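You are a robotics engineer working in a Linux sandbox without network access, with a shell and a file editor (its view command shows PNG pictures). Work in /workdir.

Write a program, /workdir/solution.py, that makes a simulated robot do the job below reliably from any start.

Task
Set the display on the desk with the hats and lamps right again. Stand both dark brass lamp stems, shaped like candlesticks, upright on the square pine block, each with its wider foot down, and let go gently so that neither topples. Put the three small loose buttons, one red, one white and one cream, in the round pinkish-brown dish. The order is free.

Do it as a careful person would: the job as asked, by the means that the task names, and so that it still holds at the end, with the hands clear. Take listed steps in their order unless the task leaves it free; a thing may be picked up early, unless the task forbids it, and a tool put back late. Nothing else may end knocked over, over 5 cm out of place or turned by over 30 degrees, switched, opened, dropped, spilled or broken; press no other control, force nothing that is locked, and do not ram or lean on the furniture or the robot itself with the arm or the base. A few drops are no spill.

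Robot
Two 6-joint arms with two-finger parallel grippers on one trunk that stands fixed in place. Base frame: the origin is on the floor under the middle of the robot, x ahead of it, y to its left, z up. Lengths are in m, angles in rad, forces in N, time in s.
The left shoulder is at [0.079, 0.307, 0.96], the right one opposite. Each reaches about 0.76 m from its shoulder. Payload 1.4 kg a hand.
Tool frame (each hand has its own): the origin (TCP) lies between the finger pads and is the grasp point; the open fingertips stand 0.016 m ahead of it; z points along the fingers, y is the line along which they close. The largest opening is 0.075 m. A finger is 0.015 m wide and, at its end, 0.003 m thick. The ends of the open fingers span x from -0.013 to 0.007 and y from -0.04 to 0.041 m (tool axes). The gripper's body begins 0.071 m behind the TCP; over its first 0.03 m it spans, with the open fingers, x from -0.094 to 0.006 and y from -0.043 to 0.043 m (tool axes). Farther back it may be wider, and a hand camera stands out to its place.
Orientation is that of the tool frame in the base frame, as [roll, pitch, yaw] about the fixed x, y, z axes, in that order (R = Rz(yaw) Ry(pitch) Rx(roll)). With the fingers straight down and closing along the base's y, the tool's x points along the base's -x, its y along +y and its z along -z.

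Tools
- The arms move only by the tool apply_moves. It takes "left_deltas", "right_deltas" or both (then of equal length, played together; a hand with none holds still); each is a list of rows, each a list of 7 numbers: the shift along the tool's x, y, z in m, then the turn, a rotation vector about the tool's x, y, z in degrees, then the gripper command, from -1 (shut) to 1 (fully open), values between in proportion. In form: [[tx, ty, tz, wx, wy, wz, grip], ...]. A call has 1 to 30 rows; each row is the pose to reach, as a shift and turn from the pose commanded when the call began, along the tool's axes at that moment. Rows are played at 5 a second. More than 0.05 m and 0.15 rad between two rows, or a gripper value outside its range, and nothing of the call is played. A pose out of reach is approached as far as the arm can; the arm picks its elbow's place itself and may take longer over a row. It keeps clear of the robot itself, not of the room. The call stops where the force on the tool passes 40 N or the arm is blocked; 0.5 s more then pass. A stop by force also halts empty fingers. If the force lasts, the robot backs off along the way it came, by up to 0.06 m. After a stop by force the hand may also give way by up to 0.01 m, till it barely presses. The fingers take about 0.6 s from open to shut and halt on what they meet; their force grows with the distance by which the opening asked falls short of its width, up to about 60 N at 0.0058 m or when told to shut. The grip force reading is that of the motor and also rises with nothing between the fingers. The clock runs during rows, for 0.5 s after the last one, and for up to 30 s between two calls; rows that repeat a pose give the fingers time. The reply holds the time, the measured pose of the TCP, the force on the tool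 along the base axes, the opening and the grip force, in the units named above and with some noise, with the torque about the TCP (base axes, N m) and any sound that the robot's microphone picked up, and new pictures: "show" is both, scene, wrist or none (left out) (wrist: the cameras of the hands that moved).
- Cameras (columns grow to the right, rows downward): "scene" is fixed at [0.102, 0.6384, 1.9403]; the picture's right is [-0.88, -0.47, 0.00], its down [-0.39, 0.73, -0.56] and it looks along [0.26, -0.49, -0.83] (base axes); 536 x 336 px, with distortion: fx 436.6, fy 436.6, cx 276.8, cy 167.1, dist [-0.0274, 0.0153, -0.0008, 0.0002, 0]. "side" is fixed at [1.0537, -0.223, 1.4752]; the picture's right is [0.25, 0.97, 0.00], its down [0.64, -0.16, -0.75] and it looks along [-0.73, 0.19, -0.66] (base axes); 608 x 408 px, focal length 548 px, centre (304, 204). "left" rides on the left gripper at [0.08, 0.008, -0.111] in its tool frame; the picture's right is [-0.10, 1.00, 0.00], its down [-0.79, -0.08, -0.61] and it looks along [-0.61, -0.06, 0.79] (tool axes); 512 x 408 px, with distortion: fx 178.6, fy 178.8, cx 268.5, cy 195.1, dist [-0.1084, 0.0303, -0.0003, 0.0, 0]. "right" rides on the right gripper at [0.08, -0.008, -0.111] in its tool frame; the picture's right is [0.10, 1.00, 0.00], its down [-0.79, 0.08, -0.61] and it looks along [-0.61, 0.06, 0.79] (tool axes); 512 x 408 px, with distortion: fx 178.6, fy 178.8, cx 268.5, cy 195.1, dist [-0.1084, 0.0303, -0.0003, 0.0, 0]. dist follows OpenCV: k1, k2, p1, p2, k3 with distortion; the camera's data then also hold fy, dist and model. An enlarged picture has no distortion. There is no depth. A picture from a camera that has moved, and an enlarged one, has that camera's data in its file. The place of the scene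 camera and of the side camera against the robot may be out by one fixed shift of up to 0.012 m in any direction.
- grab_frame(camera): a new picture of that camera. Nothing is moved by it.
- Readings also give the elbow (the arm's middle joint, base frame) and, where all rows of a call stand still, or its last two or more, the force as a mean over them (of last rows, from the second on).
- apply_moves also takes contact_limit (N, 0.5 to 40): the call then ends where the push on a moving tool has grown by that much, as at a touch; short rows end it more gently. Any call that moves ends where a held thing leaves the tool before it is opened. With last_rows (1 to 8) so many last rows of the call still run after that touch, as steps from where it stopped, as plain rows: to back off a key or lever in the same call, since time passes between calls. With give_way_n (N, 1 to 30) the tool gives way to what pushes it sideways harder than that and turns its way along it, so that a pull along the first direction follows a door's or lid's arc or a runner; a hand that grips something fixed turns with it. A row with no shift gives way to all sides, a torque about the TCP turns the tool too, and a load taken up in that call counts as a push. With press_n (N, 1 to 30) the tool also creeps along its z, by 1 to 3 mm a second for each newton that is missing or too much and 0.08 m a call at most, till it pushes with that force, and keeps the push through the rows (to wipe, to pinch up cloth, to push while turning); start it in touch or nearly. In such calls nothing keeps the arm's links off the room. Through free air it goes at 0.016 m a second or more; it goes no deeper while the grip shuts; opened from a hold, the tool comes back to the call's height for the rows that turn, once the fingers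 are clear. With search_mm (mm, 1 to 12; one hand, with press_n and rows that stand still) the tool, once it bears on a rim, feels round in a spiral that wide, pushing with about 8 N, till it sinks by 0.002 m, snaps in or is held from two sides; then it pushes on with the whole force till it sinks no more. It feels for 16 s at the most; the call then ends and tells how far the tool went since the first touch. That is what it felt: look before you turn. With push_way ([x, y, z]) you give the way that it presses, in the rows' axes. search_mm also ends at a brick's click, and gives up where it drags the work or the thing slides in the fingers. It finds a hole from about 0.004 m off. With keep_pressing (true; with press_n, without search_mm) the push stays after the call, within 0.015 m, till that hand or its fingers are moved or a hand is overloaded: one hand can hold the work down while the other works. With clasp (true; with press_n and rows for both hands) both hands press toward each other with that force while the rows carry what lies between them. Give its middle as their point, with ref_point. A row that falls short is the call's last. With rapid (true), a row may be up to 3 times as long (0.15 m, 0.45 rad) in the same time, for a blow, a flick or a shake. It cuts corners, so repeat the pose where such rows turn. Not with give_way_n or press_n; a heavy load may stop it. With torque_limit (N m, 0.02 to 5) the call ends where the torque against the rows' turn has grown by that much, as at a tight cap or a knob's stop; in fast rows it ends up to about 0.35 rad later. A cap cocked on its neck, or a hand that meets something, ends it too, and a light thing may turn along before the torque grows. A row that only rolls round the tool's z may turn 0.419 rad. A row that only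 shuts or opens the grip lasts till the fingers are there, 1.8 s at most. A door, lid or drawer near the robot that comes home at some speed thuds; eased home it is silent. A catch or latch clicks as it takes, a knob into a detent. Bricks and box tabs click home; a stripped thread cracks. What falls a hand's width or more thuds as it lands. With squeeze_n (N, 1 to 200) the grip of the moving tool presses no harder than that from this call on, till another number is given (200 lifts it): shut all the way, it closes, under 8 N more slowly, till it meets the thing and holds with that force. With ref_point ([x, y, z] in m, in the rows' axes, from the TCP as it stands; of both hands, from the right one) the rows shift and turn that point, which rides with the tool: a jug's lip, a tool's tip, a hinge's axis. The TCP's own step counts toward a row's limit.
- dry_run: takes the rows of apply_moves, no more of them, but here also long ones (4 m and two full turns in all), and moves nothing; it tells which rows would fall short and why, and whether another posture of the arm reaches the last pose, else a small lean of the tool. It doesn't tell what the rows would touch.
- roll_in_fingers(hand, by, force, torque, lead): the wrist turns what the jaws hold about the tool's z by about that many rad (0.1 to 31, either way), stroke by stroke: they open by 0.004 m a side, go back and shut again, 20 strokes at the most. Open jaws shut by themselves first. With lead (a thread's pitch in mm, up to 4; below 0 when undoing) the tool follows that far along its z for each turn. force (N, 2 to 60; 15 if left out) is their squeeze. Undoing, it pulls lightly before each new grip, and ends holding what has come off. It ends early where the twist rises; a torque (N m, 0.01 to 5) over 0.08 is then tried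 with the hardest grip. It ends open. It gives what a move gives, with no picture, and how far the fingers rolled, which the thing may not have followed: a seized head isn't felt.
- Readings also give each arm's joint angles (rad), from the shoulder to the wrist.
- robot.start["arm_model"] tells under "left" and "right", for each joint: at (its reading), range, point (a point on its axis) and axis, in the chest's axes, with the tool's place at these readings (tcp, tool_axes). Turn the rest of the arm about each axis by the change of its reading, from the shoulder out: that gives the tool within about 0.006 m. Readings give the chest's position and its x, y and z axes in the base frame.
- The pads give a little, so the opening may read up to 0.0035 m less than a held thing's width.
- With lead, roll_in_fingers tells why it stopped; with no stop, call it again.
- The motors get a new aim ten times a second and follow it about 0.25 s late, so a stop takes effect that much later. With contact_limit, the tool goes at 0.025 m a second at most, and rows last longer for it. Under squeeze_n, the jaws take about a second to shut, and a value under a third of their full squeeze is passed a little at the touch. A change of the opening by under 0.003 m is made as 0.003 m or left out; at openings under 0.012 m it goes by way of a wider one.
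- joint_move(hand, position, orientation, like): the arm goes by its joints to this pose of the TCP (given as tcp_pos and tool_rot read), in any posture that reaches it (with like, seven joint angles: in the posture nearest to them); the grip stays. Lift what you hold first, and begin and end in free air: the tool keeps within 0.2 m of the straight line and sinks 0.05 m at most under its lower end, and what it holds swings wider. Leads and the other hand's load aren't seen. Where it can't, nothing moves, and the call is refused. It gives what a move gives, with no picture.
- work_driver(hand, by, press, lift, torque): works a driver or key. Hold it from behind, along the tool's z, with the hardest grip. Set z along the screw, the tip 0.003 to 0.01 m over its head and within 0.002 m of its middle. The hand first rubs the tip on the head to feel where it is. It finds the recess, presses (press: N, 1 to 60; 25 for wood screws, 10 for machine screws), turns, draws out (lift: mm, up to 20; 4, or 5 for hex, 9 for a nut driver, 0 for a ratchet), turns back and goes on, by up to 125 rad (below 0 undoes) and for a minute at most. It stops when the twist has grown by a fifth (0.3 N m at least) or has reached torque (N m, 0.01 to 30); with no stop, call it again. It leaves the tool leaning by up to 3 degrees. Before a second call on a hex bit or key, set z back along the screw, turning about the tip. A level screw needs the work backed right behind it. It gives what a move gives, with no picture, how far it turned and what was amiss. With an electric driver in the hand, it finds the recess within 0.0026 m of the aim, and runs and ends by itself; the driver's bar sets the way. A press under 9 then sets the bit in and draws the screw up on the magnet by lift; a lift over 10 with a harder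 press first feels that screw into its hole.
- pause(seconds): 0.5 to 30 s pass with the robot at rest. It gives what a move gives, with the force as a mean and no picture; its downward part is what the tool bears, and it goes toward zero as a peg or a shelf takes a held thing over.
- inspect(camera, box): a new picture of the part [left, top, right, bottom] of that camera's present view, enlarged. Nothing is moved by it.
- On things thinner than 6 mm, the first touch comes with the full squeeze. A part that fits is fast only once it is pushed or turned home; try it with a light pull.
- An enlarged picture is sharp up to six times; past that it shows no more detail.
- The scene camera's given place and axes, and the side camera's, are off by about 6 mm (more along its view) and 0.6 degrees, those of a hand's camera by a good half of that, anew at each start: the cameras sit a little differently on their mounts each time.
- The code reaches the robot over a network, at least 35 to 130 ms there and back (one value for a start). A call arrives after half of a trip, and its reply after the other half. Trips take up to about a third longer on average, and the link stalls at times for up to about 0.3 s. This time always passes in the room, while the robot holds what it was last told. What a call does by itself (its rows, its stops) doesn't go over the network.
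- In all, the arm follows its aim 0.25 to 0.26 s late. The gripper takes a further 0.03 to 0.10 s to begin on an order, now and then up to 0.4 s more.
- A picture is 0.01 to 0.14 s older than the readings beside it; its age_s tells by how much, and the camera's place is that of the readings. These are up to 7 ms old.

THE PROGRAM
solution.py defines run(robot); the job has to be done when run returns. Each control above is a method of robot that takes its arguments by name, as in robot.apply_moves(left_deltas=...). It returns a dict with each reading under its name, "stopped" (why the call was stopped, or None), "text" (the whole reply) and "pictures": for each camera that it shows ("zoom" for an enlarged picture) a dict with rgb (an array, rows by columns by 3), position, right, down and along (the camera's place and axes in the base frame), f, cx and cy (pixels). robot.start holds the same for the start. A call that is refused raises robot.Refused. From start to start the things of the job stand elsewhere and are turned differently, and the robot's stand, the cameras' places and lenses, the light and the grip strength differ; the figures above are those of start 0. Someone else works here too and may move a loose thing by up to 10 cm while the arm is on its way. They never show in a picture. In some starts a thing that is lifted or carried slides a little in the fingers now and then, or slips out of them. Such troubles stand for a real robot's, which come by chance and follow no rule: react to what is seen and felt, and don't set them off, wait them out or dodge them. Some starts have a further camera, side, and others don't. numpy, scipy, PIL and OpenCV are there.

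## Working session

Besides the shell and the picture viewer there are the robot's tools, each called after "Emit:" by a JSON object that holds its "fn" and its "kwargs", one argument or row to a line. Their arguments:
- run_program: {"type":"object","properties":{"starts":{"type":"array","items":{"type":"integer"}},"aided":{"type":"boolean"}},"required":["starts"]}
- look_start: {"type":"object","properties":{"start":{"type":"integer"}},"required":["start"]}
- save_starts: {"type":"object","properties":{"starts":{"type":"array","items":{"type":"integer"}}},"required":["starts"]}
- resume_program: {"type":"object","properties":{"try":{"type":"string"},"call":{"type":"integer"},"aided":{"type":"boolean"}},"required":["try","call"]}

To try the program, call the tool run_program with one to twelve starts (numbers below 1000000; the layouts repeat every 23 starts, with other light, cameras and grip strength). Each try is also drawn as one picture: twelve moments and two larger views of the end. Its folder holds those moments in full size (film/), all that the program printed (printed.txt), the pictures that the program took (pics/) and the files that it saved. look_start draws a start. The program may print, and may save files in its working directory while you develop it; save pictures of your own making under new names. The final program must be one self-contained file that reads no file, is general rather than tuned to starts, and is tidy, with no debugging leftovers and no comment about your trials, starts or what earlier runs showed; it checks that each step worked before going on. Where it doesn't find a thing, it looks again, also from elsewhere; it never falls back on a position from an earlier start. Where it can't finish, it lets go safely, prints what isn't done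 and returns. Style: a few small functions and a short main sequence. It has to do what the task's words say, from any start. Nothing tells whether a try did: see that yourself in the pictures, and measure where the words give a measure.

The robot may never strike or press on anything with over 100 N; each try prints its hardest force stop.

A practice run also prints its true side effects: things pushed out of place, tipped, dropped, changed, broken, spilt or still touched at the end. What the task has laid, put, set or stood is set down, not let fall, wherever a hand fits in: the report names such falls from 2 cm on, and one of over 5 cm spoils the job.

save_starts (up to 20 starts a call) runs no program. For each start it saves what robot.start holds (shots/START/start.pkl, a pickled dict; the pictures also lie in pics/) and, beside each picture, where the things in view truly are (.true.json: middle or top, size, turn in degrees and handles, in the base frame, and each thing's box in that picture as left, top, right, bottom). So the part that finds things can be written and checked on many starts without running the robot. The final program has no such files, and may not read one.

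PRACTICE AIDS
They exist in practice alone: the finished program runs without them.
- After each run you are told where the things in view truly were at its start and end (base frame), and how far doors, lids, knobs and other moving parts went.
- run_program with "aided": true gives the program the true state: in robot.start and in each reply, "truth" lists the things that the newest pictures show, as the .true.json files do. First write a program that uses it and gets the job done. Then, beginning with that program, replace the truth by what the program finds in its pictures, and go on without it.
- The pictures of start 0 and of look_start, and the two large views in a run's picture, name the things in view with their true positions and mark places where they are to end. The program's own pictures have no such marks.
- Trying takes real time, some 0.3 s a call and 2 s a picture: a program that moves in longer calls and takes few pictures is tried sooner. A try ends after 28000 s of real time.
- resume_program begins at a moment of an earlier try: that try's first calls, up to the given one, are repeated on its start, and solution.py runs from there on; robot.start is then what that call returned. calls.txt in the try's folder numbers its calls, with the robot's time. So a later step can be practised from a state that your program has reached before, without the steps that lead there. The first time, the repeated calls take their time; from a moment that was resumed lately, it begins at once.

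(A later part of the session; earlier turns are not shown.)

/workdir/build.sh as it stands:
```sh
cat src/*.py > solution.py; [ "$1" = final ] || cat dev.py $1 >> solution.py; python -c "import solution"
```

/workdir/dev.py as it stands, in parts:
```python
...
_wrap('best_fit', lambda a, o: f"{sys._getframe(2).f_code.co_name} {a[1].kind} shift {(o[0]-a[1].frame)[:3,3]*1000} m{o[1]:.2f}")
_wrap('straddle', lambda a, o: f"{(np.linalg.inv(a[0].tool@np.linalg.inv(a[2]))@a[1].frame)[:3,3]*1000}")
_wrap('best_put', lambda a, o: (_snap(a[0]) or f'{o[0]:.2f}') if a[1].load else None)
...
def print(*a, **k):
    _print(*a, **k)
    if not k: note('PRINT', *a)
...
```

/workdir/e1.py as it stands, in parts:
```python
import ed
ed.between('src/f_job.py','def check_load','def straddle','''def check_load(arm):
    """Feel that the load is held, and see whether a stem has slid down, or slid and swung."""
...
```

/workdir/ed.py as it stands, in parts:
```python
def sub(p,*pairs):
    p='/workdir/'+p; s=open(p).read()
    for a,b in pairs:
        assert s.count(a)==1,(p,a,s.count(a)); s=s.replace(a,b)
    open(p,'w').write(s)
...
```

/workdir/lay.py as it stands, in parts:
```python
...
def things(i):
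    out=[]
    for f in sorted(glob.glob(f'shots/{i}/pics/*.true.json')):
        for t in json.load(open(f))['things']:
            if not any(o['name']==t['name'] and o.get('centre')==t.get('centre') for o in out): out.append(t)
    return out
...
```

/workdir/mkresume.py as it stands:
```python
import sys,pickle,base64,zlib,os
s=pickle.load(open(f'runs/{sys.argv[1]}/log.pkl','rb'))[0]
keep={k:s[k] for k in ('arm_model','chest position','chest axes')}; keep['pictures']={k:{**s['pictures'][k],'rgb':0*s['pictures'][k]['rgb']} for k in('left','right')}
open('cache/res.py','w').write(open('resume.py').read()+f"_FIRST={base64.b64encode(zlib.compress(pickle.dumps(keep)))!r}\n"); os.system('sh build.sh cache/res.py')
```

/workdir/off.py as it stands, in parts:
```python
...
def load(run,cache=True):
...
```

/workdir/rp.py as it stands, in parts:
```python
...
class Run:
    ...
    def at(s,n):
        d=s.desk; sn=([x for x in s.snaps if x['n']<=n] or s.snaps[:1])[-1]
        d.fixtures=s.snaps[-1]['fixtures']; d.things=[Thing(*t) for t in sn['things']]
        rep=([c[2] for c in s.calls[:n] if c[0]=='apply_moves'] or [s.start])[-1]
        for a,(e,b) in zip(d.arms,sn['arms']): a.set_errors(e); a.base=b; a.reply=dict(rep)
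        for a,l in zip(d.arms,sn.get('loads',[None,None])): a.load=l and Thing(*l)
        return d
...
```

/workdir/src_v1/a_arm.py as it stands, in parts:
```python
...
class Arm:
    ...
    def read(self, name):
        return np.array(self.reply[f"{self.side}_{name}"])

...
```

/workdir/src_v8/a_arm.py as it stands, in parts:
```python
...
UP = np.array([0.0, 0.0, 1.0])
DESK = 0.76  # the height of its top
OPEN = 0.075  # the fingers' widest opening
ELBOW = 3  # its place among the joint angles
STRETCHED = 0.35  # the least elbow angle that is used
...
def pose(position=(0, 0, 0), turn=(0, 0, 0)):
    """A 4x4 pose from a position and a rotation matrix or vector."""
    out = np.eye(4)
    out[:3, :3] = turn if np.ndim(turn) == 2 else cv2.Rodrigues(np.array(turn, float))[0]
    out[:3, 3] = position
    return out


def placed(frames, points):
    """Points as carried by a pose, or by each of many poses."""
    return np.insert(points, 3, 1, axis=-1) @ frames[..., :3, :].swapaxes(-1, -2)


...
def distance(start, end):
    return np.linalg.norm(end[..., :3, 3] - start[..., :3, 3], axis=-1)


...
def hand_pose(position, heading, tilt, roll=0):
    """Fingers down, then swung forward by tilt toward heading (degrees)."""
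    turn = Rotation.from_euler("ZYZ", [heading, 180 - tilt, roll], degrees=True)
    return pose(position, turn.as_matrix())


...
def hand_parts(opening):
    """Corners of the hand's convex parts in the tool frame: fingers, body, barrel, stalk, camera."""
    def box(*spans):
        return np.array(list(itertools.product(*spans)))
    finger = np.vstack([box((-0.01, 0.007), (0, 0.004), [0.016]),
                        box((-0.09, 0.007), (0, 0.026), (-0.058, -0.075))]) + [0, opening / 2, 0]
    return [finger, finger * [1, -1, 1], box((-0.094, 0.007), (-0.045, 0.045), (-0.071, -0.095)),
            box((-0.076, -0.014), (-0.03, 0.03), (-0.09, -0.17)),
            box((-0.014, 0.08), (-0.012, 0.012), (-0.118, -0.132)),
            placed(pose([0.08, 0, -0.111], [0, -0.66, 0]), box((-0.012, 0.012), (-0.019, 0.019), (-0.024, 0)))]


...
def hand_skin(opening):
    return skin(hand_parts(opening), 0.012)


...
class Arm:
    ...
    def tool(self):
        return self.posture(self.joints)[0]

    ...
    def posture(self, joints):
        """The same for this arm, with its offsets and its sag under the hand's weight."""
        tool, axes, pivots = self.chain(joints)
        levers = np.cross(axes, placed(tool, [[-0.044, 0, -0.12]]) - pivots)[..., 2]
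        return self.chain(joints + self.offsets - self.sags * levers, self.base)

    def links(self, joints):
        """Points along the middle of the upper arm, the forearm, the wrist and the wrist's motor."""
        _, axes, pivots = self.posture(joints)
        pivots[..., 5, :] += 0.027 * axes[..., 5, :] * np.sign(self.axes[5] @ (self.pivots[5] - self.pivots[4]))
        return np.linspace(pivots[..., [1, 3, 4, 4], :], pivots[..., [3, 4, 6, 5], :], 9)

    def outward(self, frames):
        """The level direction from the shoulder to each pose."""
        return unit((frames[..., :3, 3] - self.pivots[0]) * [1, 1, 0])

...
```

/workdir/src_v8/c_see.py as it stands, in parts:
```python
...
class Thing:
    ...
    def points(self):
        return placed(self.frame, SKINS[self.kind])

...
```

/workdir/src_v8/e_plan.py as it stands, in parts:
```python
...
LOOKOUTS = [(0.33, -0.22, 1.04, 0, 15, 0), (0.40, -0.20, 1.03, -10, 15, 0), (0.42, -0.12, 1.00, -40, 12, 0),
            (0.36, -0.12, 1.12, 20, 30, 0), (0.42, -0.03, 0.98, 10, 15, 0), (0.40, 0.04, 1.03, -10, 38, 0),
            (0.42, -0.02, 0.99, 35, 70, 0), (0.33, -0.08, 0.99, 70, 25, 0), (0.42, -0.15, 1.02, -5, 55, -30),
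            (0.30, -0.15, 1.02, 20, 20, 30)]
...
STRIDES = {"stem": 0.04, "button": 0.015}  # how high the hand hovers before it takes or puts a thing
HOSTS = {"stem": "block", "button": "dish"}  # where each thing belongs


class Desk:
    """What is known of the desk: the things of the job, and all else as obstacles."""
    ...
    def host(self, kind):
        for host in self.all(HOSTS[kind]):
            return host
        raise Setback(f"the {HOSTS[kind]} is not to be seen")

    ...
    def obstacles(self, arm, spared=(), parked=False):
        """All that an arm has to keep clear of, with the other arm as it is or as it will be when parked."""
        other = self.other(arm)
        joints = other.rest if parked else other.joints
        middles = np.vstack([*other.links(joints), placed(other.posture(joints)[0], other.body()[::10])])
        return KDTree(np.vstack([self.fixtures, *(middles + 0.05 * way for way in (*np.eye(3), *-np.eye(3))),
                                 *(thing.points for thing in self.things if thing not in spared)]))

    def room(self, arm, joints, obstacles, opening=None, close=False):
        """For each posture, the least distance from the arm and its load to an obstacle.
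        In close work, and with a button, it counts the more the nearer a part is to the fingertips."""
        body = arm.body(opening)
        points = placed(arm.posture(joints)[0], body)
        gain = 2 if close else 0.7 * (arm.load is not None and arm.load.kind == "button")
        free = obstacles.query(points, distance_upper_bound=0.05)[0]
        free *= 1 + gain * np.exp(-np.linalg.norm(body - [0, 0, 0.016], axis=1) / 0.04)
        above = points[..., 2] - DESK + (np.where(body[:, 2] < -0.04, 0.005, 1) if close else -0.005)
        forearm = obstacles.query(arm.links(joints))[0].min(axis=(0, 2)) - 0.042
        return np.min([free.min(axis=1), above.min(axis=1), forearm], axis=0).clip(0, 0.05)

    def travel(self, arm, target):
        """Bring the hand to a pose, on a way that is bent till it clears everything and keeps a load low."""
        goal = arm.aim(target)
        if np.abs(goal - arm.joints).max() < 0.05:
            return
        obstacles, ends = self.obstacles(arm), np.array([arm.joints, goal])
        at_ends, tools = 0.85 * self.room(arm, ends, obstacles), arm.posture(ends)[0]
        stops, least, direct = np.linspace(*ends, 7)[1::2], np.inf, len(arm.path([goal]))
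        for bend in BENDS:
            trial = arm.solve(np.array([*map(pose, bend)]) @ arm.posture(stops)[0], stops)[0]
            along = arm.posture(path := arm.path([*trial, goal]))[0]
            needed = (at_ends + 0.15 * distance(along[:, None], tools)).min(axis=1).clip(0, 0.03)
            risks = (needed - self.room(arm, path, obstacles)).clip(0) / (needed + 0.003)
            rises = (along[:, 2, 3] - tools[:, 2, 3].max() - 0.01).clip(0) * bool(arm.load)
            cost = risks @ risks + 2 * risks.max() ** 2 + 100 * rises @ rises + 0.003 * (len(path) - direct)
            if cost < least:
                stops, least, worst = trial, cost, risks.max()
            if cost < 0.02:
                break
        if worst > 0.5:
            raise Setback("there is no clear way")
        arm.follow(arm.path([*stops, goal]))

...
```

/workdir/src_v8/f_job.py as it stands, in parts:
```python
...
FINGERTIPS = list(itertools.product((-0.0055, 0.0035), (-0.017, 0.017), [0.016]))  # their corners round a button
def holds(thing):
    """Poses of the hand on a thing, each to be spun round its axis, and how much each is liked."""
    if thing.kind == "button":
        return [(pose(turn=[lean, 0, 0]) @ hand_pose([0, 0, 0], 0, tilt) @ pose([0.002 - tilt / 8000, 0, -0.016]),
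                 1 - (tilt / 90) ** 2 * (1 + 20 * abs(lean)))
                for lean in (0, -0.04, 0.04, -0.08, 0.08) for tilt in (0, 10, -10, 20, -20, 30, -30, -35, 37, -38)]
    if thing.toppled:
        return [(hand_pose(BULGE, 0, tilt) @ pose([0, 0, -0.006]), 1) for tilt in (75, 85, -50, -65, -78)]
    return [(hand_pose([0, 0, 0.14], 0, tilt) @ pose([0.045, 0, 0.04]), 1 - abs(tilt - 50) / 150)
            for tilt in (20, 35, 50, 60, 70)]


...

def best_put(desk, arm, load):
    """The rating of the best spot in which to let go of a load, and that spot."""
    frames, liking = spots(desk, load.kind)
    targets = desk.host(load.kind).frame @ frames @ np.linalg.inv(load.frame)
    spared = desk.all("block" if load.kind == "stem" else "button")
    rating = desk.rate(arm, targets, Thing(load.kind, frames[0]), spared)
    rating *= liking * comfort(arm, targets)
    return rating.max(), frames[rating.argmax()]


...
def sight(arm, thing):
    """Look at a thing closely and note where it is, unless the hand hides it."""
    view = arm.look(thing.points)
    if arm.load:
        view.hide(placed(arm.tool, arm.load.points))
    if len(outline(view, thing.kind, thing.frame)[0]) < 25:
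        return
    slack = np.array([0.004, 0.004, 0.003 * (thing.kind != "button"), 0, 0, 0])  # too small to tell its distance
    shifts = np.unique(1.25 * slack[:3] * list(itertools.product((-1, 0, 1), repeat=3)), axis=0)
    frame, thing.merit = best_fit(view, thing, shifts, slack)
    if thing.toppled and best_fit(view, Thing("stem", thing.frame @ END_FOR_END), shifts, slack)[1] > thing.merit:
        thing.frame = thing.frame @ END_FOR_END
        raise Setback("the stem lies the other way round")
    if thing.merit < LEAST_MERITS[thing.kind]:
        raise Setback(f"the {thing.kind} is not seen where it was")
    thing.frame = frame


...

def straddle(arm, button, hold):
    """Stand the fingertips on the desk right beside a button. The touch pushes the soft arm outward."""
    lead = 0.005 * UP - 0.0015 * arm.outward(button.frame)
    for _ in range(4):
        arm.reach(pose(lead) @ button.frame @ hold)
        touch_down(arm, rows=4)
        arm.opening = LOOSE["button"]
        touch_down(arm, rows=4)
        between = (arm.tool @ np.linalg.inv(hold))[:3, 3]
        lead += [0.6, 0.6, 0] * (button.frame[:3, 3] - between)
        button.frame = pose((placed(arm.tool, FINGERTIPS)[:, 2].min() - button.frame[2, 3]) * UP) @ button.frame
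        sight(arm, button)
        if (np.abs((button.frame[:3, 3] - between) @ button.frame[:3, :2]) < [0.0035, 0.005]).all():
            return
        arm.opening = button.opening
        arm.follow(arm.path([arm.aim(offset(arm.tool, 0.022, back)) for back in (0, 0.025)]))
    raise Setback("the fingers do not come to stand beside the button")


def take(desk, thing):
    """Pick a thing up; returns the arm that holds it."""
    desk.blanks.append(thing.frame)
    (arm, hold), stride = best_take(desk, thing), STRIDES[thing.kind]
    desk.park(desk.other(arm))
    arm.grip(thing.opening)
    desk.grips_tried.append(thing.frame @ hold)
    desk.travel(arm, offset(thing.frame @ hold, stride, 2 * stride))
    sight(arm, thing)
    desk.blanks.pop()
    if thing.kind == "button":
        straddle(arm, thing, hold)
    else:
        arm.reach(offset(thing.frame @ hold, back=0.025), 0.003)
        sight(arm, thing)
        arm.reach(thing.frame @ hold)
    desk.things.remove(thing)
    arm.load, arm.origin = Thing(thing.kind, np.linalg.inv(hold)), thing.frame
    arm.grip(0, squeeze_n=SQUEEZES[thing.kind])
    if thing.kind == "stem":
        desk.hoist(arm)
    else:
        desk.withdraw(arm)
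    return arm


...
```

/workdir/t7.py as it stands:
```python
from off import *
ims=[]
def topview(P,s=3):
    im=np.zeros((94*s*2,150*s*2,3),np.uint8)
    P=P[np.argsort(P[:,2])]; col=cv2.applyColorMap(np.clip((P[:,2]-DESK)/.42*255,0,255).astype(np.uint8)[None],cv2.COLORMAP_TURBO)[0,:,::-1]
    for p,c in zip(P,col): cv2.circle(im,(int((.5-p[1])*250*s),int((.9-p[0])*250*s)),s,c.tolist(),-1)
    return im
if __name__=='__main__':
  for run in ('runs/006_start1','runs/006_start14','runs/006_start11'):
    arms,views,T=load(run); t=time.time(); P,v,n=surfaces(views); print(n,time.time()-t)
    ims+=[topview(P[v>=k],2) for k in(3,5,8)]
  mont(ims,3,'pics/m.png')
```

View /workdir/pics/m.png

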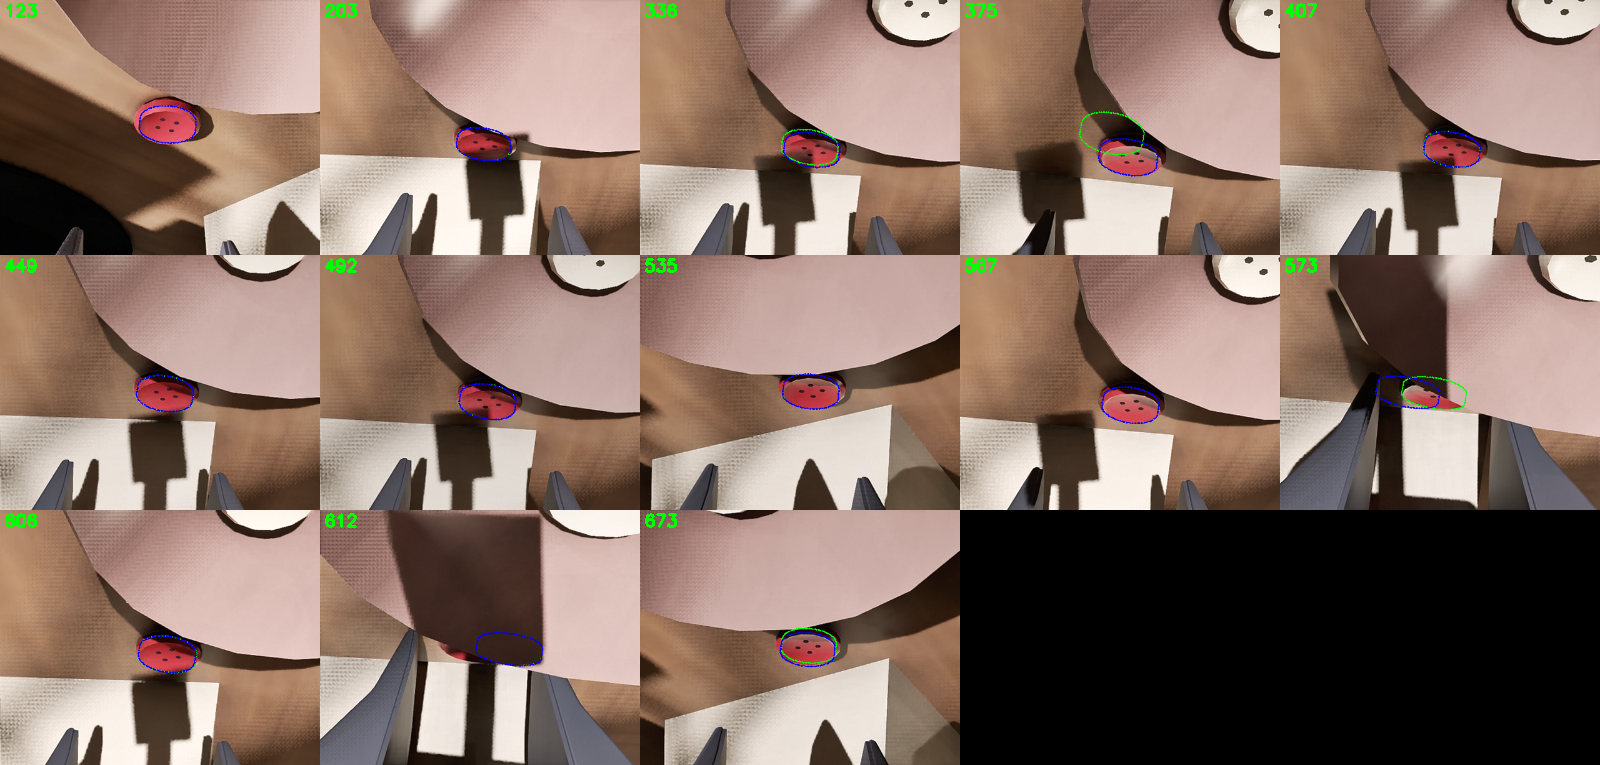

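```bash
cd /workdir && cat resume.py && python - <<'E'
import ed
ed.sub('src/a_arm.py',
 ("ELBOW = 3  # its place", "CAMERA = [0.08, 0, -0.111]  # its place in the tool frame\nELBOW = 3  # its place"),
 ("placed(pose([0.08, 0, -0.111], [0, -0.66, 0])", "placed(pose(CAMERA, [0, -0.66, 0])"))
ed.sub('src/e_plan.py',
 ('HOSTS = {"stem": "block", "button": "dish"}  # where each thing belongs\n',
  'HOSTS = {"stem": "block", "button": "dish"}  # where each thing belongs\nTRUNK = (0.85, 1.1), (0.16, 0.06)  # two heights, and how far forward the robot\'s trunk comes at each\n'),
 ("""        forearm = obstacles.query(arm.links(joints))[0].min(axis=(0, 2)) - 0.042
        return np.min([free.min(axis=1), above.min(axis=1), forearm], axis=0).clip(0, 0.05)
""","""        ahead = points[..., 0] - np.interp(points[..., 2], *TRUNK)
        forearm = obstacles.query(arm.links(joints))[0].min(axis=(0, 2)) - 0.042
        return np.minimum(np.min([free, above, ahead], axis=(0, 2)), forearm).clip(0, 0.05)
"""),
 ('''"""Bring the hand to a pose, on a way that is bent till it clears everything and keeps a load low."""''',
  '''"""Bring the hand to a pose, on a way that is bent till it clears everything.
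        A load, which may slip, is kept low and near the straight line."""'''),
 ("""            needed = (at_ends + 0.15 * distance(along[:, None], tools)).min(axis=1).clip(0, 0.03)
""","""            from_ends = distance(along[:, None], tools)
            needed = (at_ends + 0.15 * from_ends).min(axis=1).clip(0, 0.03)
"""),
 ("""            rises = (along[:, 2, 3] - tools[:, 2, 3].max() - 0.01).clip(0) * bool(arm.load)
            cost = risks @ risks + 2 * risks.max() ** 2 + 100 * rises @ rises + 0.003 * (len(path) - direct)
""","""            cost = risks @ risks + 2 * risks.max() ** 2 + 0.003 * (len(path) - direct)
            if arm.load:
                rises = (along[:, 2, 3] - tools[:, 2, 3].max() - 0.01).clip(0)
                detours = (from_ends.sum(axis=1) - distance(*tools) - 0.02).clip(0)
                cost += 100 * rises @ rises + 15 * detours @ detours
"""))
ed.sub('src/f_job.py',
 ('''def best_put(desk, arm, load):''','''def screened(desk, thing, tools):
    """Whether the dish's rim hides a button from the hand's camera, for one pose of the hand or many."""
    rays = placed(tools, CAMERA) - thing.frame[:3, 3]
    at_rim = thing.frame[:3, 3] + rays * 0.022 / rays[..., 2:] - desk.host(thing.kind).frame[:3, 3]
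    return (thing.kind == "button") & (np.linalg.norm(at_rim[..., :2], axis=-1) < 0.055)


def best_put(desk, arm, load):'''),
 ('''        if thing.toppled:
            rating *= placed''','''        rating[screened(desk, thing, targets)] *= 0.7
        if thing.toppled:
            rating *= placed'''),
 ('''    shifts = np.unique(1.25 * slack[:3] * list(itertools.product((-1, 0, 1), repeat=3)), axis=0)
''','''    steps = range(-2, 3) if thing.kind == "button" else range(-1, 2)
    shifts = np.unique(1.25 * slack[:3] * list(itertools.product(steps, repeat=3)), axis=0)
'''),
 ('''def straddle(arm, button, hold):
    """Stand the fingertips on the desk right beside a button. The touch pushes the soft arm outward."""
    lead = 0.005 * UP - 0.0015 * arm.outward(button.frame)
''','''def straddle(desk, arm, button, hold):
    """Stand the fingertips on the desk right beside a button. The touch pushes the soft arm outward,
    and its height tells how far along the line of sight the button lies."""
    lead = 0.005 * UP - 0.0015 * arm.outward(button.frame)
    ray = placed(arm.tool, CAMERA) - button.frame[:3, 3]
'''),
 ('''        button.frame = pose((placed(arm.tool, FINGERTIPS)[:, 2].min() - button.frame[2, 3]) * UP) @ button.frame
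        sight(arm, button)
''','''        rise = placed(arm.tool, FINGERTIPS)[:, 2].min() - button.frame[2, 3]
        button.frame = pose(rise * ray / ray[2]) @ button.frame
        if not screened(desk, button, arm.tool):
            sight(arm, button)
'''),
 ("        straddle(arm, thing, hold)","        straddle(desk, arm, thing, hold)"))
ed.sub('dev.py',("np.linalg.inv(a[0].tool@np.linalg.inv(a[2]))@a[1].frame","np.linalg.inv(a[1].tool@np.linalg.inv(a[3]))@a[2].frame"))
E
cp solution_v8.txt old8.py; sh build.sh
cat > t89.py <<'E'
# v8 and present travel planners on logged travels
from rp import *
import re,glob,time,old8
S=[]
for run in sum((sorted(glob.glob(a)) for a in sys.argv[2:]),[]):
    r=Run(run); L=open(run+'/log.txt').read().split('\n')
    tr={int(m[1]):m[2] for l in L if (m:=re.match(r'(\d+) \S+ %s/travel (\w)'%sys.argv[1],l))}
    for n,s in list(tr.items())[:8]:
        if n-1 in tr: continue
        e=n
        while e+1 in tr: e+=1
        d=r.at(e-1); arm=d.arms[s=='l']; x=np.array(r.calls[e-1][1][arm.side+'_deltas'])[-1]; target=arm.tool@pose(x[:3],np.radians(x[3:6])); d=r.at(n-1); out=[]
        for f in (old8.Desk.travel,Desk.travel):
            got=[]; arm.follow=got.append; t=time.time(); d.__dict__.pop('room',0)
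            if f is not Desk.travel: d.room=lambda *a:old8.Desk.room(d,*a)
            try: f(d,arm,target)
            except (Setback,old8.Setback) as x: out+=[0,0,0,0]; print('FAIL',run,n,f.__module__,x); continue
            p=got[0]; room=old8.Desk.room(d,arm,p,d.obstacles(arm)); T=arm.posture(p)[0]
            z=(placed(T,arm.load.points)[...,2].min(1)-DESK).max() if arm.load else T[:,2,3].max()-DESK
            side=KDTree(np.linspace(arm.tool[:2,3],target[:2,3],50)).query(T[:,:2,3])[0].max()
            out+=[len(p),z*1000,room[2:-2].min()*1000,side*1000]
        if max(out[3],out[7])>60 and arm.load: print(run,n,arm.load.kind,np.round(out))
        S.append((arm.load.kind if arm.load else 'none',out))
for k in {k for k,_ in S}:
    A=np.array([o for j,o in S if j==k]); print(k,len(A))
    for i,name in enumerate(['rows','height','clear','aside']): print('  ',name,*[np.percentile(A[:,i+j],[0,10,50,90,100]).round().astype(int) for j in(0,4)])
E
nproc; (OMP_NUM_THREADS=1 timeout 560 python t89.py put 'runs/024_*' 'runs/015_start10[0-3]' > cache/a.txt 2>&1 &  OMP_NUM_THREADS=1 timeout 560 python t89.py put 'runs/015_start10[6-9]' 'runs/015_start11*' > cache/b.txt 2>&1; wait); cat cache/a.txt cache/b.txt
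```

```text
# dev shim for resume_program: the first start's pictures and arm model, the present readings
import base64, zlib
_init = Rec.__init__
def _resumed(s, r):
    _init(s, r)
    s.start = {**r.start, **pickle.loads(zlib.decompress(base64.b64decode(_FIRST)))}
Rec.__init__ = _resumed
2
runs/024_start127 196 button [ 42.  55.  26. 242.  29.  52.  19.  92.]
runs/024_start134 90 stem [ 48.  89.  31. 134.  36.  92.  35.  65.]
runs/024_start134 208 button [ 38.  53.  22. 136.  26.  40.  25.  35.]
runs/015_start101 150 stem [ 34.  91.  21. 135.  26.  90.  22.  50.]
runs/015_start102 178 button [32. 56. 24. 81. 29. 59. 23. 53.]
runs/015_start103 250 button [34. 45. 20. 72. 33. 46. 23. 50.]
stem 15
   rows [10 11 15 29 48] [10 12 15 24 36]
   height [73 77 89 95 97] [73 77 90 96 97]
   clear [17 24 31 40 41] [17 24 33 40 41]
   aside [  6  12  22  98 135] [ 6 12 22 43 65]
button 21
   rows [ 9 10 14 34 42] [ 9 10 14 29 33]
   height [38 41 46 53 56] [38 40 46 52 59]
   clear [11 18 24 30 31] [11 18 23 30 31]
   aside [  9  12  16  81 242] [ 9 12 16 50 92]
runs/015_start106 226 button [33. 72. 12. 84. 27. 72. 16. 49.]
runs/015_start107 90 stem [19. 81. 27. 81. 20. 89. 26. 63.]
runs/015_start108 177 button [34. 43. 19. 97. 30. 46. 22. 48.]
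runs/015_start109 150 button [ 26.  49.  18. 100.  20.  66.  18.  43.]
runs/015_start110 152 button [ 39.  47.  20. 103.  37.  47.  18.  66.]
runs/015_start111 87 stem [ 33.  81.  37. 139.  22.  83.  30.  61.]
runs/015_start111 219 button [ 35.  46.  15. 104.  27.  47.  15.  55.]
runs/015_start111 249 button [28. 56. 17. 63. 27. 60. 22. 43.]
stem 12
   rows [10 11 14 22 33] [ 9 10 14 22 22]
   height [ 80  81  85 100 103] [ 80  82  88 100 102]
   clear [22 26 31 46 50] [22 26 30 40 43]
   aside [  9  10  27  76 139] [ 9  9 20 58 63]
button 18
   rows [ 9 11 21 34 39] [ 9 11 20 28 37]
   height [37 41 46 56 72] [37 41 47 62 72]
   clear [12 16 20 29 31] [15 16 22 29 31]
   aside [  8  13  24 101 104] [ 8 13 24 50 66]
```

```bash
cd /workdir && sed -n '176,192p' runs/023_start134/calls.txt | tr '\n' ';' ; grep -q "_level" resume.py || cat >> resume.py <<'E'
_level = level
def level(arms, views, things): _level(arms, views, [t for t in things if abs(t.frame[2, 3] - things[0].frame[2, 3]) < 0.015 and t.kind != 'stem'])
E
python mkresume.py 024_start134 && echo "ATTEMPTS=5" >> solution.py && grep -c "def screened" solution.py; grep -h "clock\|\"t\"" runs/023_start134/pics/198_zoom.json | cut -c1-200; grep -n "inspect\|grab" runs/023_start134/calls.txt | sed -n "$(ls runs/023_start134/pics | grep png | grep -v ^000 | grep -n 198_zoom | cut -d: -f1)p"
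```

```text
176 448.3 s grab_frame;177 448.4 s grab_frame;178 450.5 s apply_moves;179 450.5 s grab_frame;180 454.2 s apply_moves;181 454.3 s grab_frame;182 454.4 s inspect;183 457.6 s apply_moves;184 457.7 s grab_frame;185 461.9 s apply_moves;186 465.9 s apply_moves;187 466.0 s grab_frame;188 469.0 s apply_moves;189 469.1 s grab_frame;190 469.1 s inspect;191 473.4 s apply_moves;192 476.6 s apply_moves;1
169:169 398.9 s inspect
```

Emit:
{"fn": "resume_program", "kwargs": {
  "try": "023_start134",
  "call": 170,
  "aided": true
}}

```text
start 134: the program ran to its end; ended at 923 s after 204 calls; force stops 0; side effects: none; picture: runs/025_start134/film.png
truly, at the start (base frame, m): tarnished brass stem middle [0.679, 0.211, 0.832], turned -154.0 degrees; pine lamp plinth middle [0.527, 0.067, 0.777], turned -135.0 degrees; tarnished brass stem middle [0.489, -0.132, 0.832], turned -131.0 degrees; red button middle [0.642, -0.095, 0.762], turned 65.0 degrees; pin dish middle [0.561, -0.061, 0.772], turned -135.0 degrees; white button middle [0.545, -0.163, 0.762], turned -34.0 degrees; cream button middle [0.568, -0.262, 0.762], turned 33.0 degrees; needle book middle [0.438, -0.056, 0.767], turned -125.0 degrees; sketch pad middle [0.417, -0.573, 0.959], turned -127.0 degrees
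truly, at the end (base frame, m): tarnished brass stem middle [0.493, 0.066, 0.867], turned 177.0 degrees; pine lamp plinth middle [0.527, 0.067, 0.777], turned -135.0 degrees; tarnished brass stem middle [0.565, 0.069, 0.867], turned -117.0 degrees; red button middle [0.579, -0.065, 0.766], turned 47.0 degrees; pin dish middle [0.56, -0.062, 0.772], turned -135.0 degrees; white button middle [0.557, -0.047, 0.766], turned 30.0 degrees; cream button middle [0.556, -0.071, 0.766], turned -54.0 degrees; needle book middle [0.438, -0.056, 0.767], turned -125.0 degrees; sketch pad middle [0.417, -0.573, 0.959], turned -127.0 degrees
truly, parts that move: desk drawer three slides from 0 (shut) to 287 (open) mm: 0 at the start, 0 to 0 on the way, 0 at the end; desk drawer two slides from 0 (shut) to 287 (open) mm: 0 at the start, 0 to 0 on the way, 0 at the end
Looking again: the button did not come down in its place
```

```bash
cd /workdir; grep -v "straddle/reach" runs/025_start134/log.txt | cut -c1-400 | head -150
```

```text
   take_stock 27v block [511.6  59.1 760.7] up1.00 m0.73; dish [545.9 -69.1 759.1] up1.00 m0.69; stem [478.   57.8 795.4] up1.00 m0.71; stem [550.7  59.1 795. ] up1.00 m0.69; button [ 545.2 -268.9  761.3] up1.00 m0.81; button [ 525.1 -172.5  759.9] up1.00 m0.76; button [628.6 -38.7 757.3] up1.00 m0.75 (50s)
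   best_take button right [622.3 -42.8 771.7] h33 t37.0 l0.0 rate 0.38 (12s)
50 512s take/grip r 3 [ 263.6 -183.4  998.3] h-5 t-3.3 l3.1 w38.0 g0 [ 0  0 -1] 
51 517s take/travel r 24 [606.3 -56.2 811.8] h32 t36.9 l0.3 w38.0 g0 [-5 -2  0] 
52      true red button [643. -29. 762.] tilt 0
   best_fit sight button shift [1.7 4.8 0. ] m0.85 (0s)
   reach miss [ 1.3 -0.1 -3. ] [ 0.  -0.  -0.1] (16s)
60 528s straddle/touch_down r 4 [624.  -38.8 773.7] h33 t37.1 l-0.0 w38.0 g0 [4 0 5] 
61 530s straddle/touch_down r 4 [623.2 -36.6 773.7] h33 t37.2 l0.4 w31.1 g0 [5 1 6] 
   straddle [-2.5 -1.8 -0.6] (21s)
62 532s take/grip r 3 [621.7 -35.5 773.4] h33 t37.0 l0.4 w19.8 g15 [3 1 5] 
63 536s take/withdraw r 16 [596.9 -48.2 783.4] h33 t33.0 l0.9 w19.6 g13 [ 8  4 -1] 
   best_put 0.83 (0s)
64 562s put/travel r 15 [549.3 -71.4 799.2] h20 t37.1 l-0.3 w19.6 g13 [5 3 0] 
65      true red button [573. -59. 787.] tilt 1
   best_fit sight dish shift [-0.4 -1.4  1.4] m0.92 (0s)
66 563s put/reach r 2 [554.6 -71.3 800.8] h20 t38.5 l0.1 w19.6 g13 [1 1 0] 
67 564s put/reach r 2 [553.2 -71.6 795.7] h20 t38.1 l-0.1 w19.6 g13 [0 0 2] 
68 565s put/reach r 2 [550.4 -73.8 782.7] h20 t36.9 l-0.1 w19.6 g12 [0 0 2] 
   reach miss [ 0.  -0.7 -2.2] [-0.1  0.1 -0.1] (6s)
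69      true red button [574. -62. 771.] tilt 1
   best_fit sight dish shift [ 0.1  0.7 -0.8] m0.91 (0s)
70 567s release/grip r 8 [549.6 -73.9 781.5] h20 t36.7 l-0.1 w29.4 g0 [-4 -2  1] 
71 571s release/withdraw r 14 [503.8 -93.5 880.8] h20 t35.4 l-0.2 w29.4 g0 [ 2  1 -1] 
72      true red button [574. -62. 766.] tilt 0
   best_fit sight button shift [-1.1  1.7  0. ] m0.98 (0s)
   best_take button right [ 521.6 -172.1  775.6] h-6 t10.0 l0.0 rate 0.96 (11s)
73 583s take/grip r 3 [503.3 -93.  881.1] h20 t35.3 l-0.0 w38.4 g0 [ 1 -1 -2] 
74 586s take/travel r 14 [ 518.4 -167.4  833.2] h-6 t11.5 l0.7 w38.4 g0 [-4 -1 -1] 
75      true ite button [ 545. -163.  762.] tilt 0
   best_fit sight button shift [1.3 0.8 0. ] m0.95 (0s)
   reach miss [-1.2 -0.4 -1.5] [-0.1  0.3 -0.3] (6s)
79 592s straddle/touch_down r 4 [ 522.2 -172.5  772.9] h-6 t10.0 l-0.0 w38.4 g0 [3 1 3] 
80 593s straddle/touch_down r 4 [ 522.9 -171.4  772.5] h-6 t10.1 l0.4 w31.1 g0 [-1  0  4] 
81      true ite button [ 545. -163.  762.] tilt 0
   best_fit sight button shift [0.8 0.7 0. ] m0.97 (0s)
   straddle [ 3.3  0.8 -0.9] (12s)
82 596s take/grip r 3 [ 522.9 -170.8  772.5] h-6 t10.1 l0.6 w20.0 g9 [2 2 5] 
83 598s take/withdraw r 6 [ 511.9 -174.5  800.5] h-6 t8.2 l-0.4 w20.0 g9 [ 0  1 -2] 
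   best_put 0.80 (1s)
84 620s put/travel r 20 [539.1 -70.7 802.5] h59 t29.4 l-0.5 w19.6 g15 [ 5  2 -1] 
85      true ite button [561. -58. 792.] tilt 19
   best_fit sight dish shift [-1.4  3.1  1.4] m0.92 (0s)
86 622s put/reach r 3 [534.4 -64.9 793.5] h60 t30.2 l-0.4 w19.6 g14 [5 2 0] 
87 622s put/reach r 2 [534.9 -63.5 794.9] h60 t30.3 l-0.5 w19.6 g15 [-5 -2  0] 
88 624s put/reach r 2 [537.3 -61.1 793.7] h60 t31.1 l-0.5 w19.6 g15 [3 1 1] 
   reach miss [3.5 2.6 6.5] [ 0.6 -1.   0.2] (6s)
89      true ite button [559. -48. 784.] tilt 21
   best_fit sight dish shift [-0.5 -0.2 -1.9] m0.90 (0s)
PRINT Looking again: the button did not come down in its place
90 644s put_back/travel r 18 [ 520.1 -168.2  778.9] h-5 t8.3 l-0.1 w19.6 g14 [ 9  4 -2] 
91 645s put_back/reach r 2 [ 523.7 -170.4  787.7] h-6 t9.3 l0.0 w19.6 g15 [6 2 0] 
92 646s put_back/reach r 2 [ 524.7 -172.1  790.5] h-6 t9.6 l-0.2 w19.6 g15 [-1  0 -3] 
   reach miss [-1.6 -1.2 -3.1] [-0.2  0.4 -0.2] (3s)
93 652s put_back/touch_down r 25 [ 535.  -171.3  773. ] h-6 t11.6 l0.6 w19.6 g14 [-3  0  4] 
94 654s release/grip r 8 [ 534.8 -168.6  772.1] h-7 t11.5 l1.1 w31.5 g0 [-6  0  5] 
95 658s release/withdraw r 18 [ 518.8 -172.8  880.5] h-6 t10.6 l0.2 w31.7 g0 [-3 -2 -1] 
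   take_stock 16v block [512.2  58.9 760.2] up1.00 m0.74; dish [545.3 -69.4 759.2] up1.00 m0.73; stem [552.7  60.  793.6] up1.00 m0.76; stem [478.7  58.3 794.7] up1.00 m0.75; button [ 546.7 -270.8  759.6] up1.00 m0.95; button [558.8 -70.2 762.9] up1.00 m0.74; button [ 538.8 -174.4  758.9] up1.00 m0.69 (33s)
   best_take button right [ 534.  -175.7  774.1] h15 t20.0 l0.0 rate 0.95 (12s)
125 742s take/grip r 3 [ 262.  -185.8 1001. ] h-5 t-3.0 l2.2 w37.7 g0 [-1  0 -1] 
126 746s take/travel r 19 [ 518.7 -177.   816.7] h15 t19.2 l0.6 w37.7 g0 [-6 -1  0] 
127      true ite button [ 558. -164.  762.] tilt 0
   best_fit sight button shift [-0.   1.4  0. ] m0.94 (0s)
   reach miss [ 1.3 -0.6 -0.6] [-0.1 -0.  -0.2] (3s)
130 750s straddle/touch_down r 4 [ 536.7 -174.5  773.5] h15 t20.5 l-0.1 w37.5 g0 [-4 -2  3] 
131 752s straddle/touch_down r 4 [ 539.2 -174.2  773.1] h15 t21.0 l0.1 w31.5 g0 [-4  0  5] 
132      true ite button [ 558. -164.  762.] tilt 0
   best_fit sight button shift [-0.7 -0.1  0. ] m0.95 (0s)
133 754s take/straddle r 5 [ 531.6 -179.   796.3] h15 t19.6 l-0.5 w37.5 g0 [5 1 0] 
   reach miss [-0.4 -0.2 -1.6] [0.  0.2 0.1] (7s)
139 760s straddle/touch_down r 4 [ 530.6 -174.3  772.6] h15 t19.7 l0.1 w37.5 g0 [-4 -3  3] 
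140 762s straddle/touch_down r 4 [ 533.8 -173.   772.3] h15 t20.5 l0.2 w31.5 g0 [-3 -1  4] 
141      true ite button [ 558. -164.  762.] tilt 0
   best_fit sight button shift [0.2 2.8 0. ] m0.97 (0s)
   straddle [ 2.7  1.5 -1.2] (21s)
142 764s take/grip r 3 [ 533.9 -171.3  772. ] h15 t20.7 l0.6 w20.9 g10 [1 1 5] 
143 766s take/withdraw r 6 [ 523.  -174.8  804.4] h15 t19.7 l0.6 w20.7 g16 [ 5  2 -2] 
   best_put 0.75 (1s)
144 787s put/travel r 19 [535.4 -61.9 808. ] h50 t20.3 l-0.8 w20.7 g16 [-9 -4 -1] 
145      true ite button [554. -50. 796.] tilt 1
   best_fit sight dish shift [0.  0.1 0.4] m0.93 (0s)
146 788s put/reach r 3 [536.9 -63.2 796.7] h50 t20.1 l-0.5 w20.7 g16 [-1  0  2] 
147 790s put/reach r 3 [535.5 -63.4 781.3] h50 t19.8 l0.2 w19.8 g10 [3 2 2] 
148 791s put/reach r 2 [534.8 -62.1 781.4] h50 t19.8 l0.3 w19.8 g10 [-7 -2  1] 
149 792s put/reach r 2 [534.9 -62.4 781.3] h50 t19.8 l0.2 w19.8 g9 [-2 -2  0] 
   reach miss [-1.2  0.3 -3.5] [-0.   0.3  0.1] (8s)
150      true ite button [557. -48. 769.] tilt 1
   best_fit sight dish shift [0.6 0.5 0.4] m0.93 (0s)
151 794s release/grip r 8 [535.  -62.4 781.8] h50 t19.8 l0.2 w31.7 g0 [3 2 0] 
152 799s release/withdraw r 20 [519.  -84.1 910.7] h50 t20.3 l-0.3 w31.7 g0 [-6 -3 -2] 
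153      true ite button [557. -48. 766.] tilt 0
   best_fit sight button shift [3.2 2.9 0. ] m0.96 (0s)
   best_take button right [ 547.3 -269.1  776.1] h117 t-20.1 l4.6 rate 0.75 (16s)
154 816s take/grip r 3 [518.4 -84.7 907.3] h50 t20.1 l0.1 w37.7 g0 [0 1 0] 
155 824s take/travel r 26 [ 544.9 -253.4  824.9] h117 t-19.5 l3.9 w37.7 g0 [0 0 2] 
156      true eam button [ 568. -262.  762.] tilt 0
   best_fit sight button shift [1.1 0.9 0. ] m0.99 (0s)
   reach miss [-0.1 -0.3 -3.1] [-0.1  0.4  0.4] (10s)
162 830s straddle/touch_down r 4 [ 549.  -267.9  774.4] h117 t-20.1 l4.4 w37.7 g0 [-10  -3   2] 
163 832s straddle/touch_down r 4 [ 550.4 -268.8  774.2] h117 t-20.3 l4.2 w31.5 g0 [-6 -1  5] 
164      true eam button [ 568. -262.  762.] tilt 0
   best_fit sight button shift [-0.1  0.2  0. ] m0.96 (0s)
   straddle [ 2.2  1.9 -1.6] (15s)
165 834s take/grip r 3 [ 554.2 -266.9  773.5] h117 t-20.5 l3.3 w21.2 g10 [-5 -2  4] 
166 836s take/withdraw r 6 [ 543.9 -263.   800. ] h118 t-19.9 l6.5 w21.2 g10 [ 0  0 -2] 
   best_put 0.68 (1s)
167 860s put/travel r 27 [537.2 -83.4 817.6] h43 t21.6 l2.1 w21.2 g10 [-7 -3  0] 
168      true eam button [560. -67. 809.] tilt 42
   best_fit sight dish shift [-1.  -0.1 -0.5] m0.91 (0s)
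169 862s put/reach r 3 [533.9 -85.4 800.7] h43 t20.8 l3.1 w21.2 g10 [ 0 -1  2] 
170 862s put/reach r 2 [533.  -86.8 791.4] h43 t20.4 l3.3 w21.2 g10 [0 1 2] 
171 864s put/reach r 2 [532.1 -87.  786.5] h43 t20.2 l3.5 w21.2 g10 [-4 -2  1] 
   reach miss [-0.2 -0.5 -1.3] [-0.1  0.  -0.2] (6s)
172      true eam button [555. -72. 777.] tilt 40
   best_fit sight dish shift [ 0.2 -0.1  0.6] m0.92 (0s)
173 866s release/grip r 8 [531.2 -86.1 784.8] h43 t20.0 l3.9 w31.1 g0 [-7 -3  0] 
174 870s release/withdraw r 17 [ 516.4 -108.1  902.7] h42 t19.6 l3.9 w31.1 g0 [-3 -1 -2] 
175      true eam button [556. -71. 766.] tilt 0
   best_fit sight button shift [0.7 0.7 0. ] m0.95 (0s)
   take_stock 16v block [510.4  59.3 762.4] up1.00 m0.77; dish [542.3 -68.1 761.6] up1.00 m0.76; stem [548.5  59.2 797.2] up1.00 m0.79; stem [476.8  57.9 796.8] up1.00 m0.77; button [560.2 -73.3 765.2] up1.00 m0.84; button [535.5 -79.6 768.7] up1.00 m0.70; button [536.2 -55.6 769. ] up1.00 m0.63 (29s)
real 1097.714066028595
```

```bash
cd /workdir && cat > t90.py <<'E'
from rp import *
def ahead(T,body): P=placed(T,body); return (P[...,0]-np.interp(P[...,2],*TRUNK)).min(axis=-1)*1000
B=hand_skin(0.075)
print('lookouts',[round(ahead(pose([-.025,0,0])@hand_pose([x,y,z],h,t,r),B)) for x,y,z,h,t,r in LOOKOUTS])
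for run in sorted(glob.glob('runs/01[3-5]_*'))+sorted(glob.glob('runs/024_*')):
    r=Run(run); M=[]
    for n,(name,k,rep) in enumerate(r.calls,1):
        for a in r.desk.arms:
            if name=='apply_moves' and a.side+'_deltas' in k: M.append((round(ahead(a.posture(np.array(rep[a.side+'_joint angles']))[0],B)),n))
    print(run[9:],min(M),'rest',[round(ahead(a.posture(a.rest)[0],B)) for a in r.desk.arms],end=' | ')
E
OMP_NUM_THREADS=1 python t90.py; echo; for f in runs/015_*/log.txt; do awk '/take\/withdraw/{t=$2+0;w=1} /put\/travel/&&w{printf "%d ", $2-t; w=0}' $f; done
```

```text
lookouts [113, 181, 224, 126, 190, 141, 134, 151, 138, 75]
start1 (82, 99) rest [127, 119] | start13 (93, 47) rest [154, 108] | start17 (87, 344) rest [162, 120] | start19 (87, 395) rest [130, 112] | start20 (63, 76) rest [146, 135] | start21 (72, 103) rest [160, 120] | start22 (90, 25) rest [116, 122] | start4 (75, 105) rest [111, 119] | start5 (83, 434) rest [152, 128] | start7 (90, 25) rest [106, 145] | start28 (91, 47) rest [155, 122] | start33 (94, 25) rest [180, 131] | start34 (83, 78) rest [117, 134] | start37 (71, 90) rest [114, 80] | start38 (89, 25) rest [122, 144] | start39 (73, 79) rest [151, 129] | start40 (72, 78) rest [181, 120] | start41 (95, 49) rest [107, 131] | start42 (82, 483) rest [110, 114] | start45 (88, 76) rest [142, 124] | start100 (53, 77) rest [137, 128] | start101 (-22, 111) rest [148, 120] | start102 (95, 25) rest [161, 126] | start103 (59, 126) rest [163, 133] | start106 (78, 213) rest [175, 84] | start107 (93, 100) rest [128, 141] | start108 (69, 78) rest [141, 131] | start109 (68, 77) rest [137, 118] | start110 (95, 24) rest [129, 133] | start111 (89, 25) rest [109, 114] | start127 (-25, 200) rest [118, 125] | start131 (70, 77) rest [138, 131] | start134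 (89, 25) rest [110, 113] | 
5 5 4 4 16 3 5 34 11 12 6 3 7 8 20 24 6 5 3 4 20 10 6 25 21 20 5 20 4 5 22 4 5 5 4 20 11 5 4 5 21 4 5 7 6 22 6 27 20 24 26 
```

```bash
cd /workdir && cp -r src src_v9 && sh build.sh
```

```text
(no output)
```

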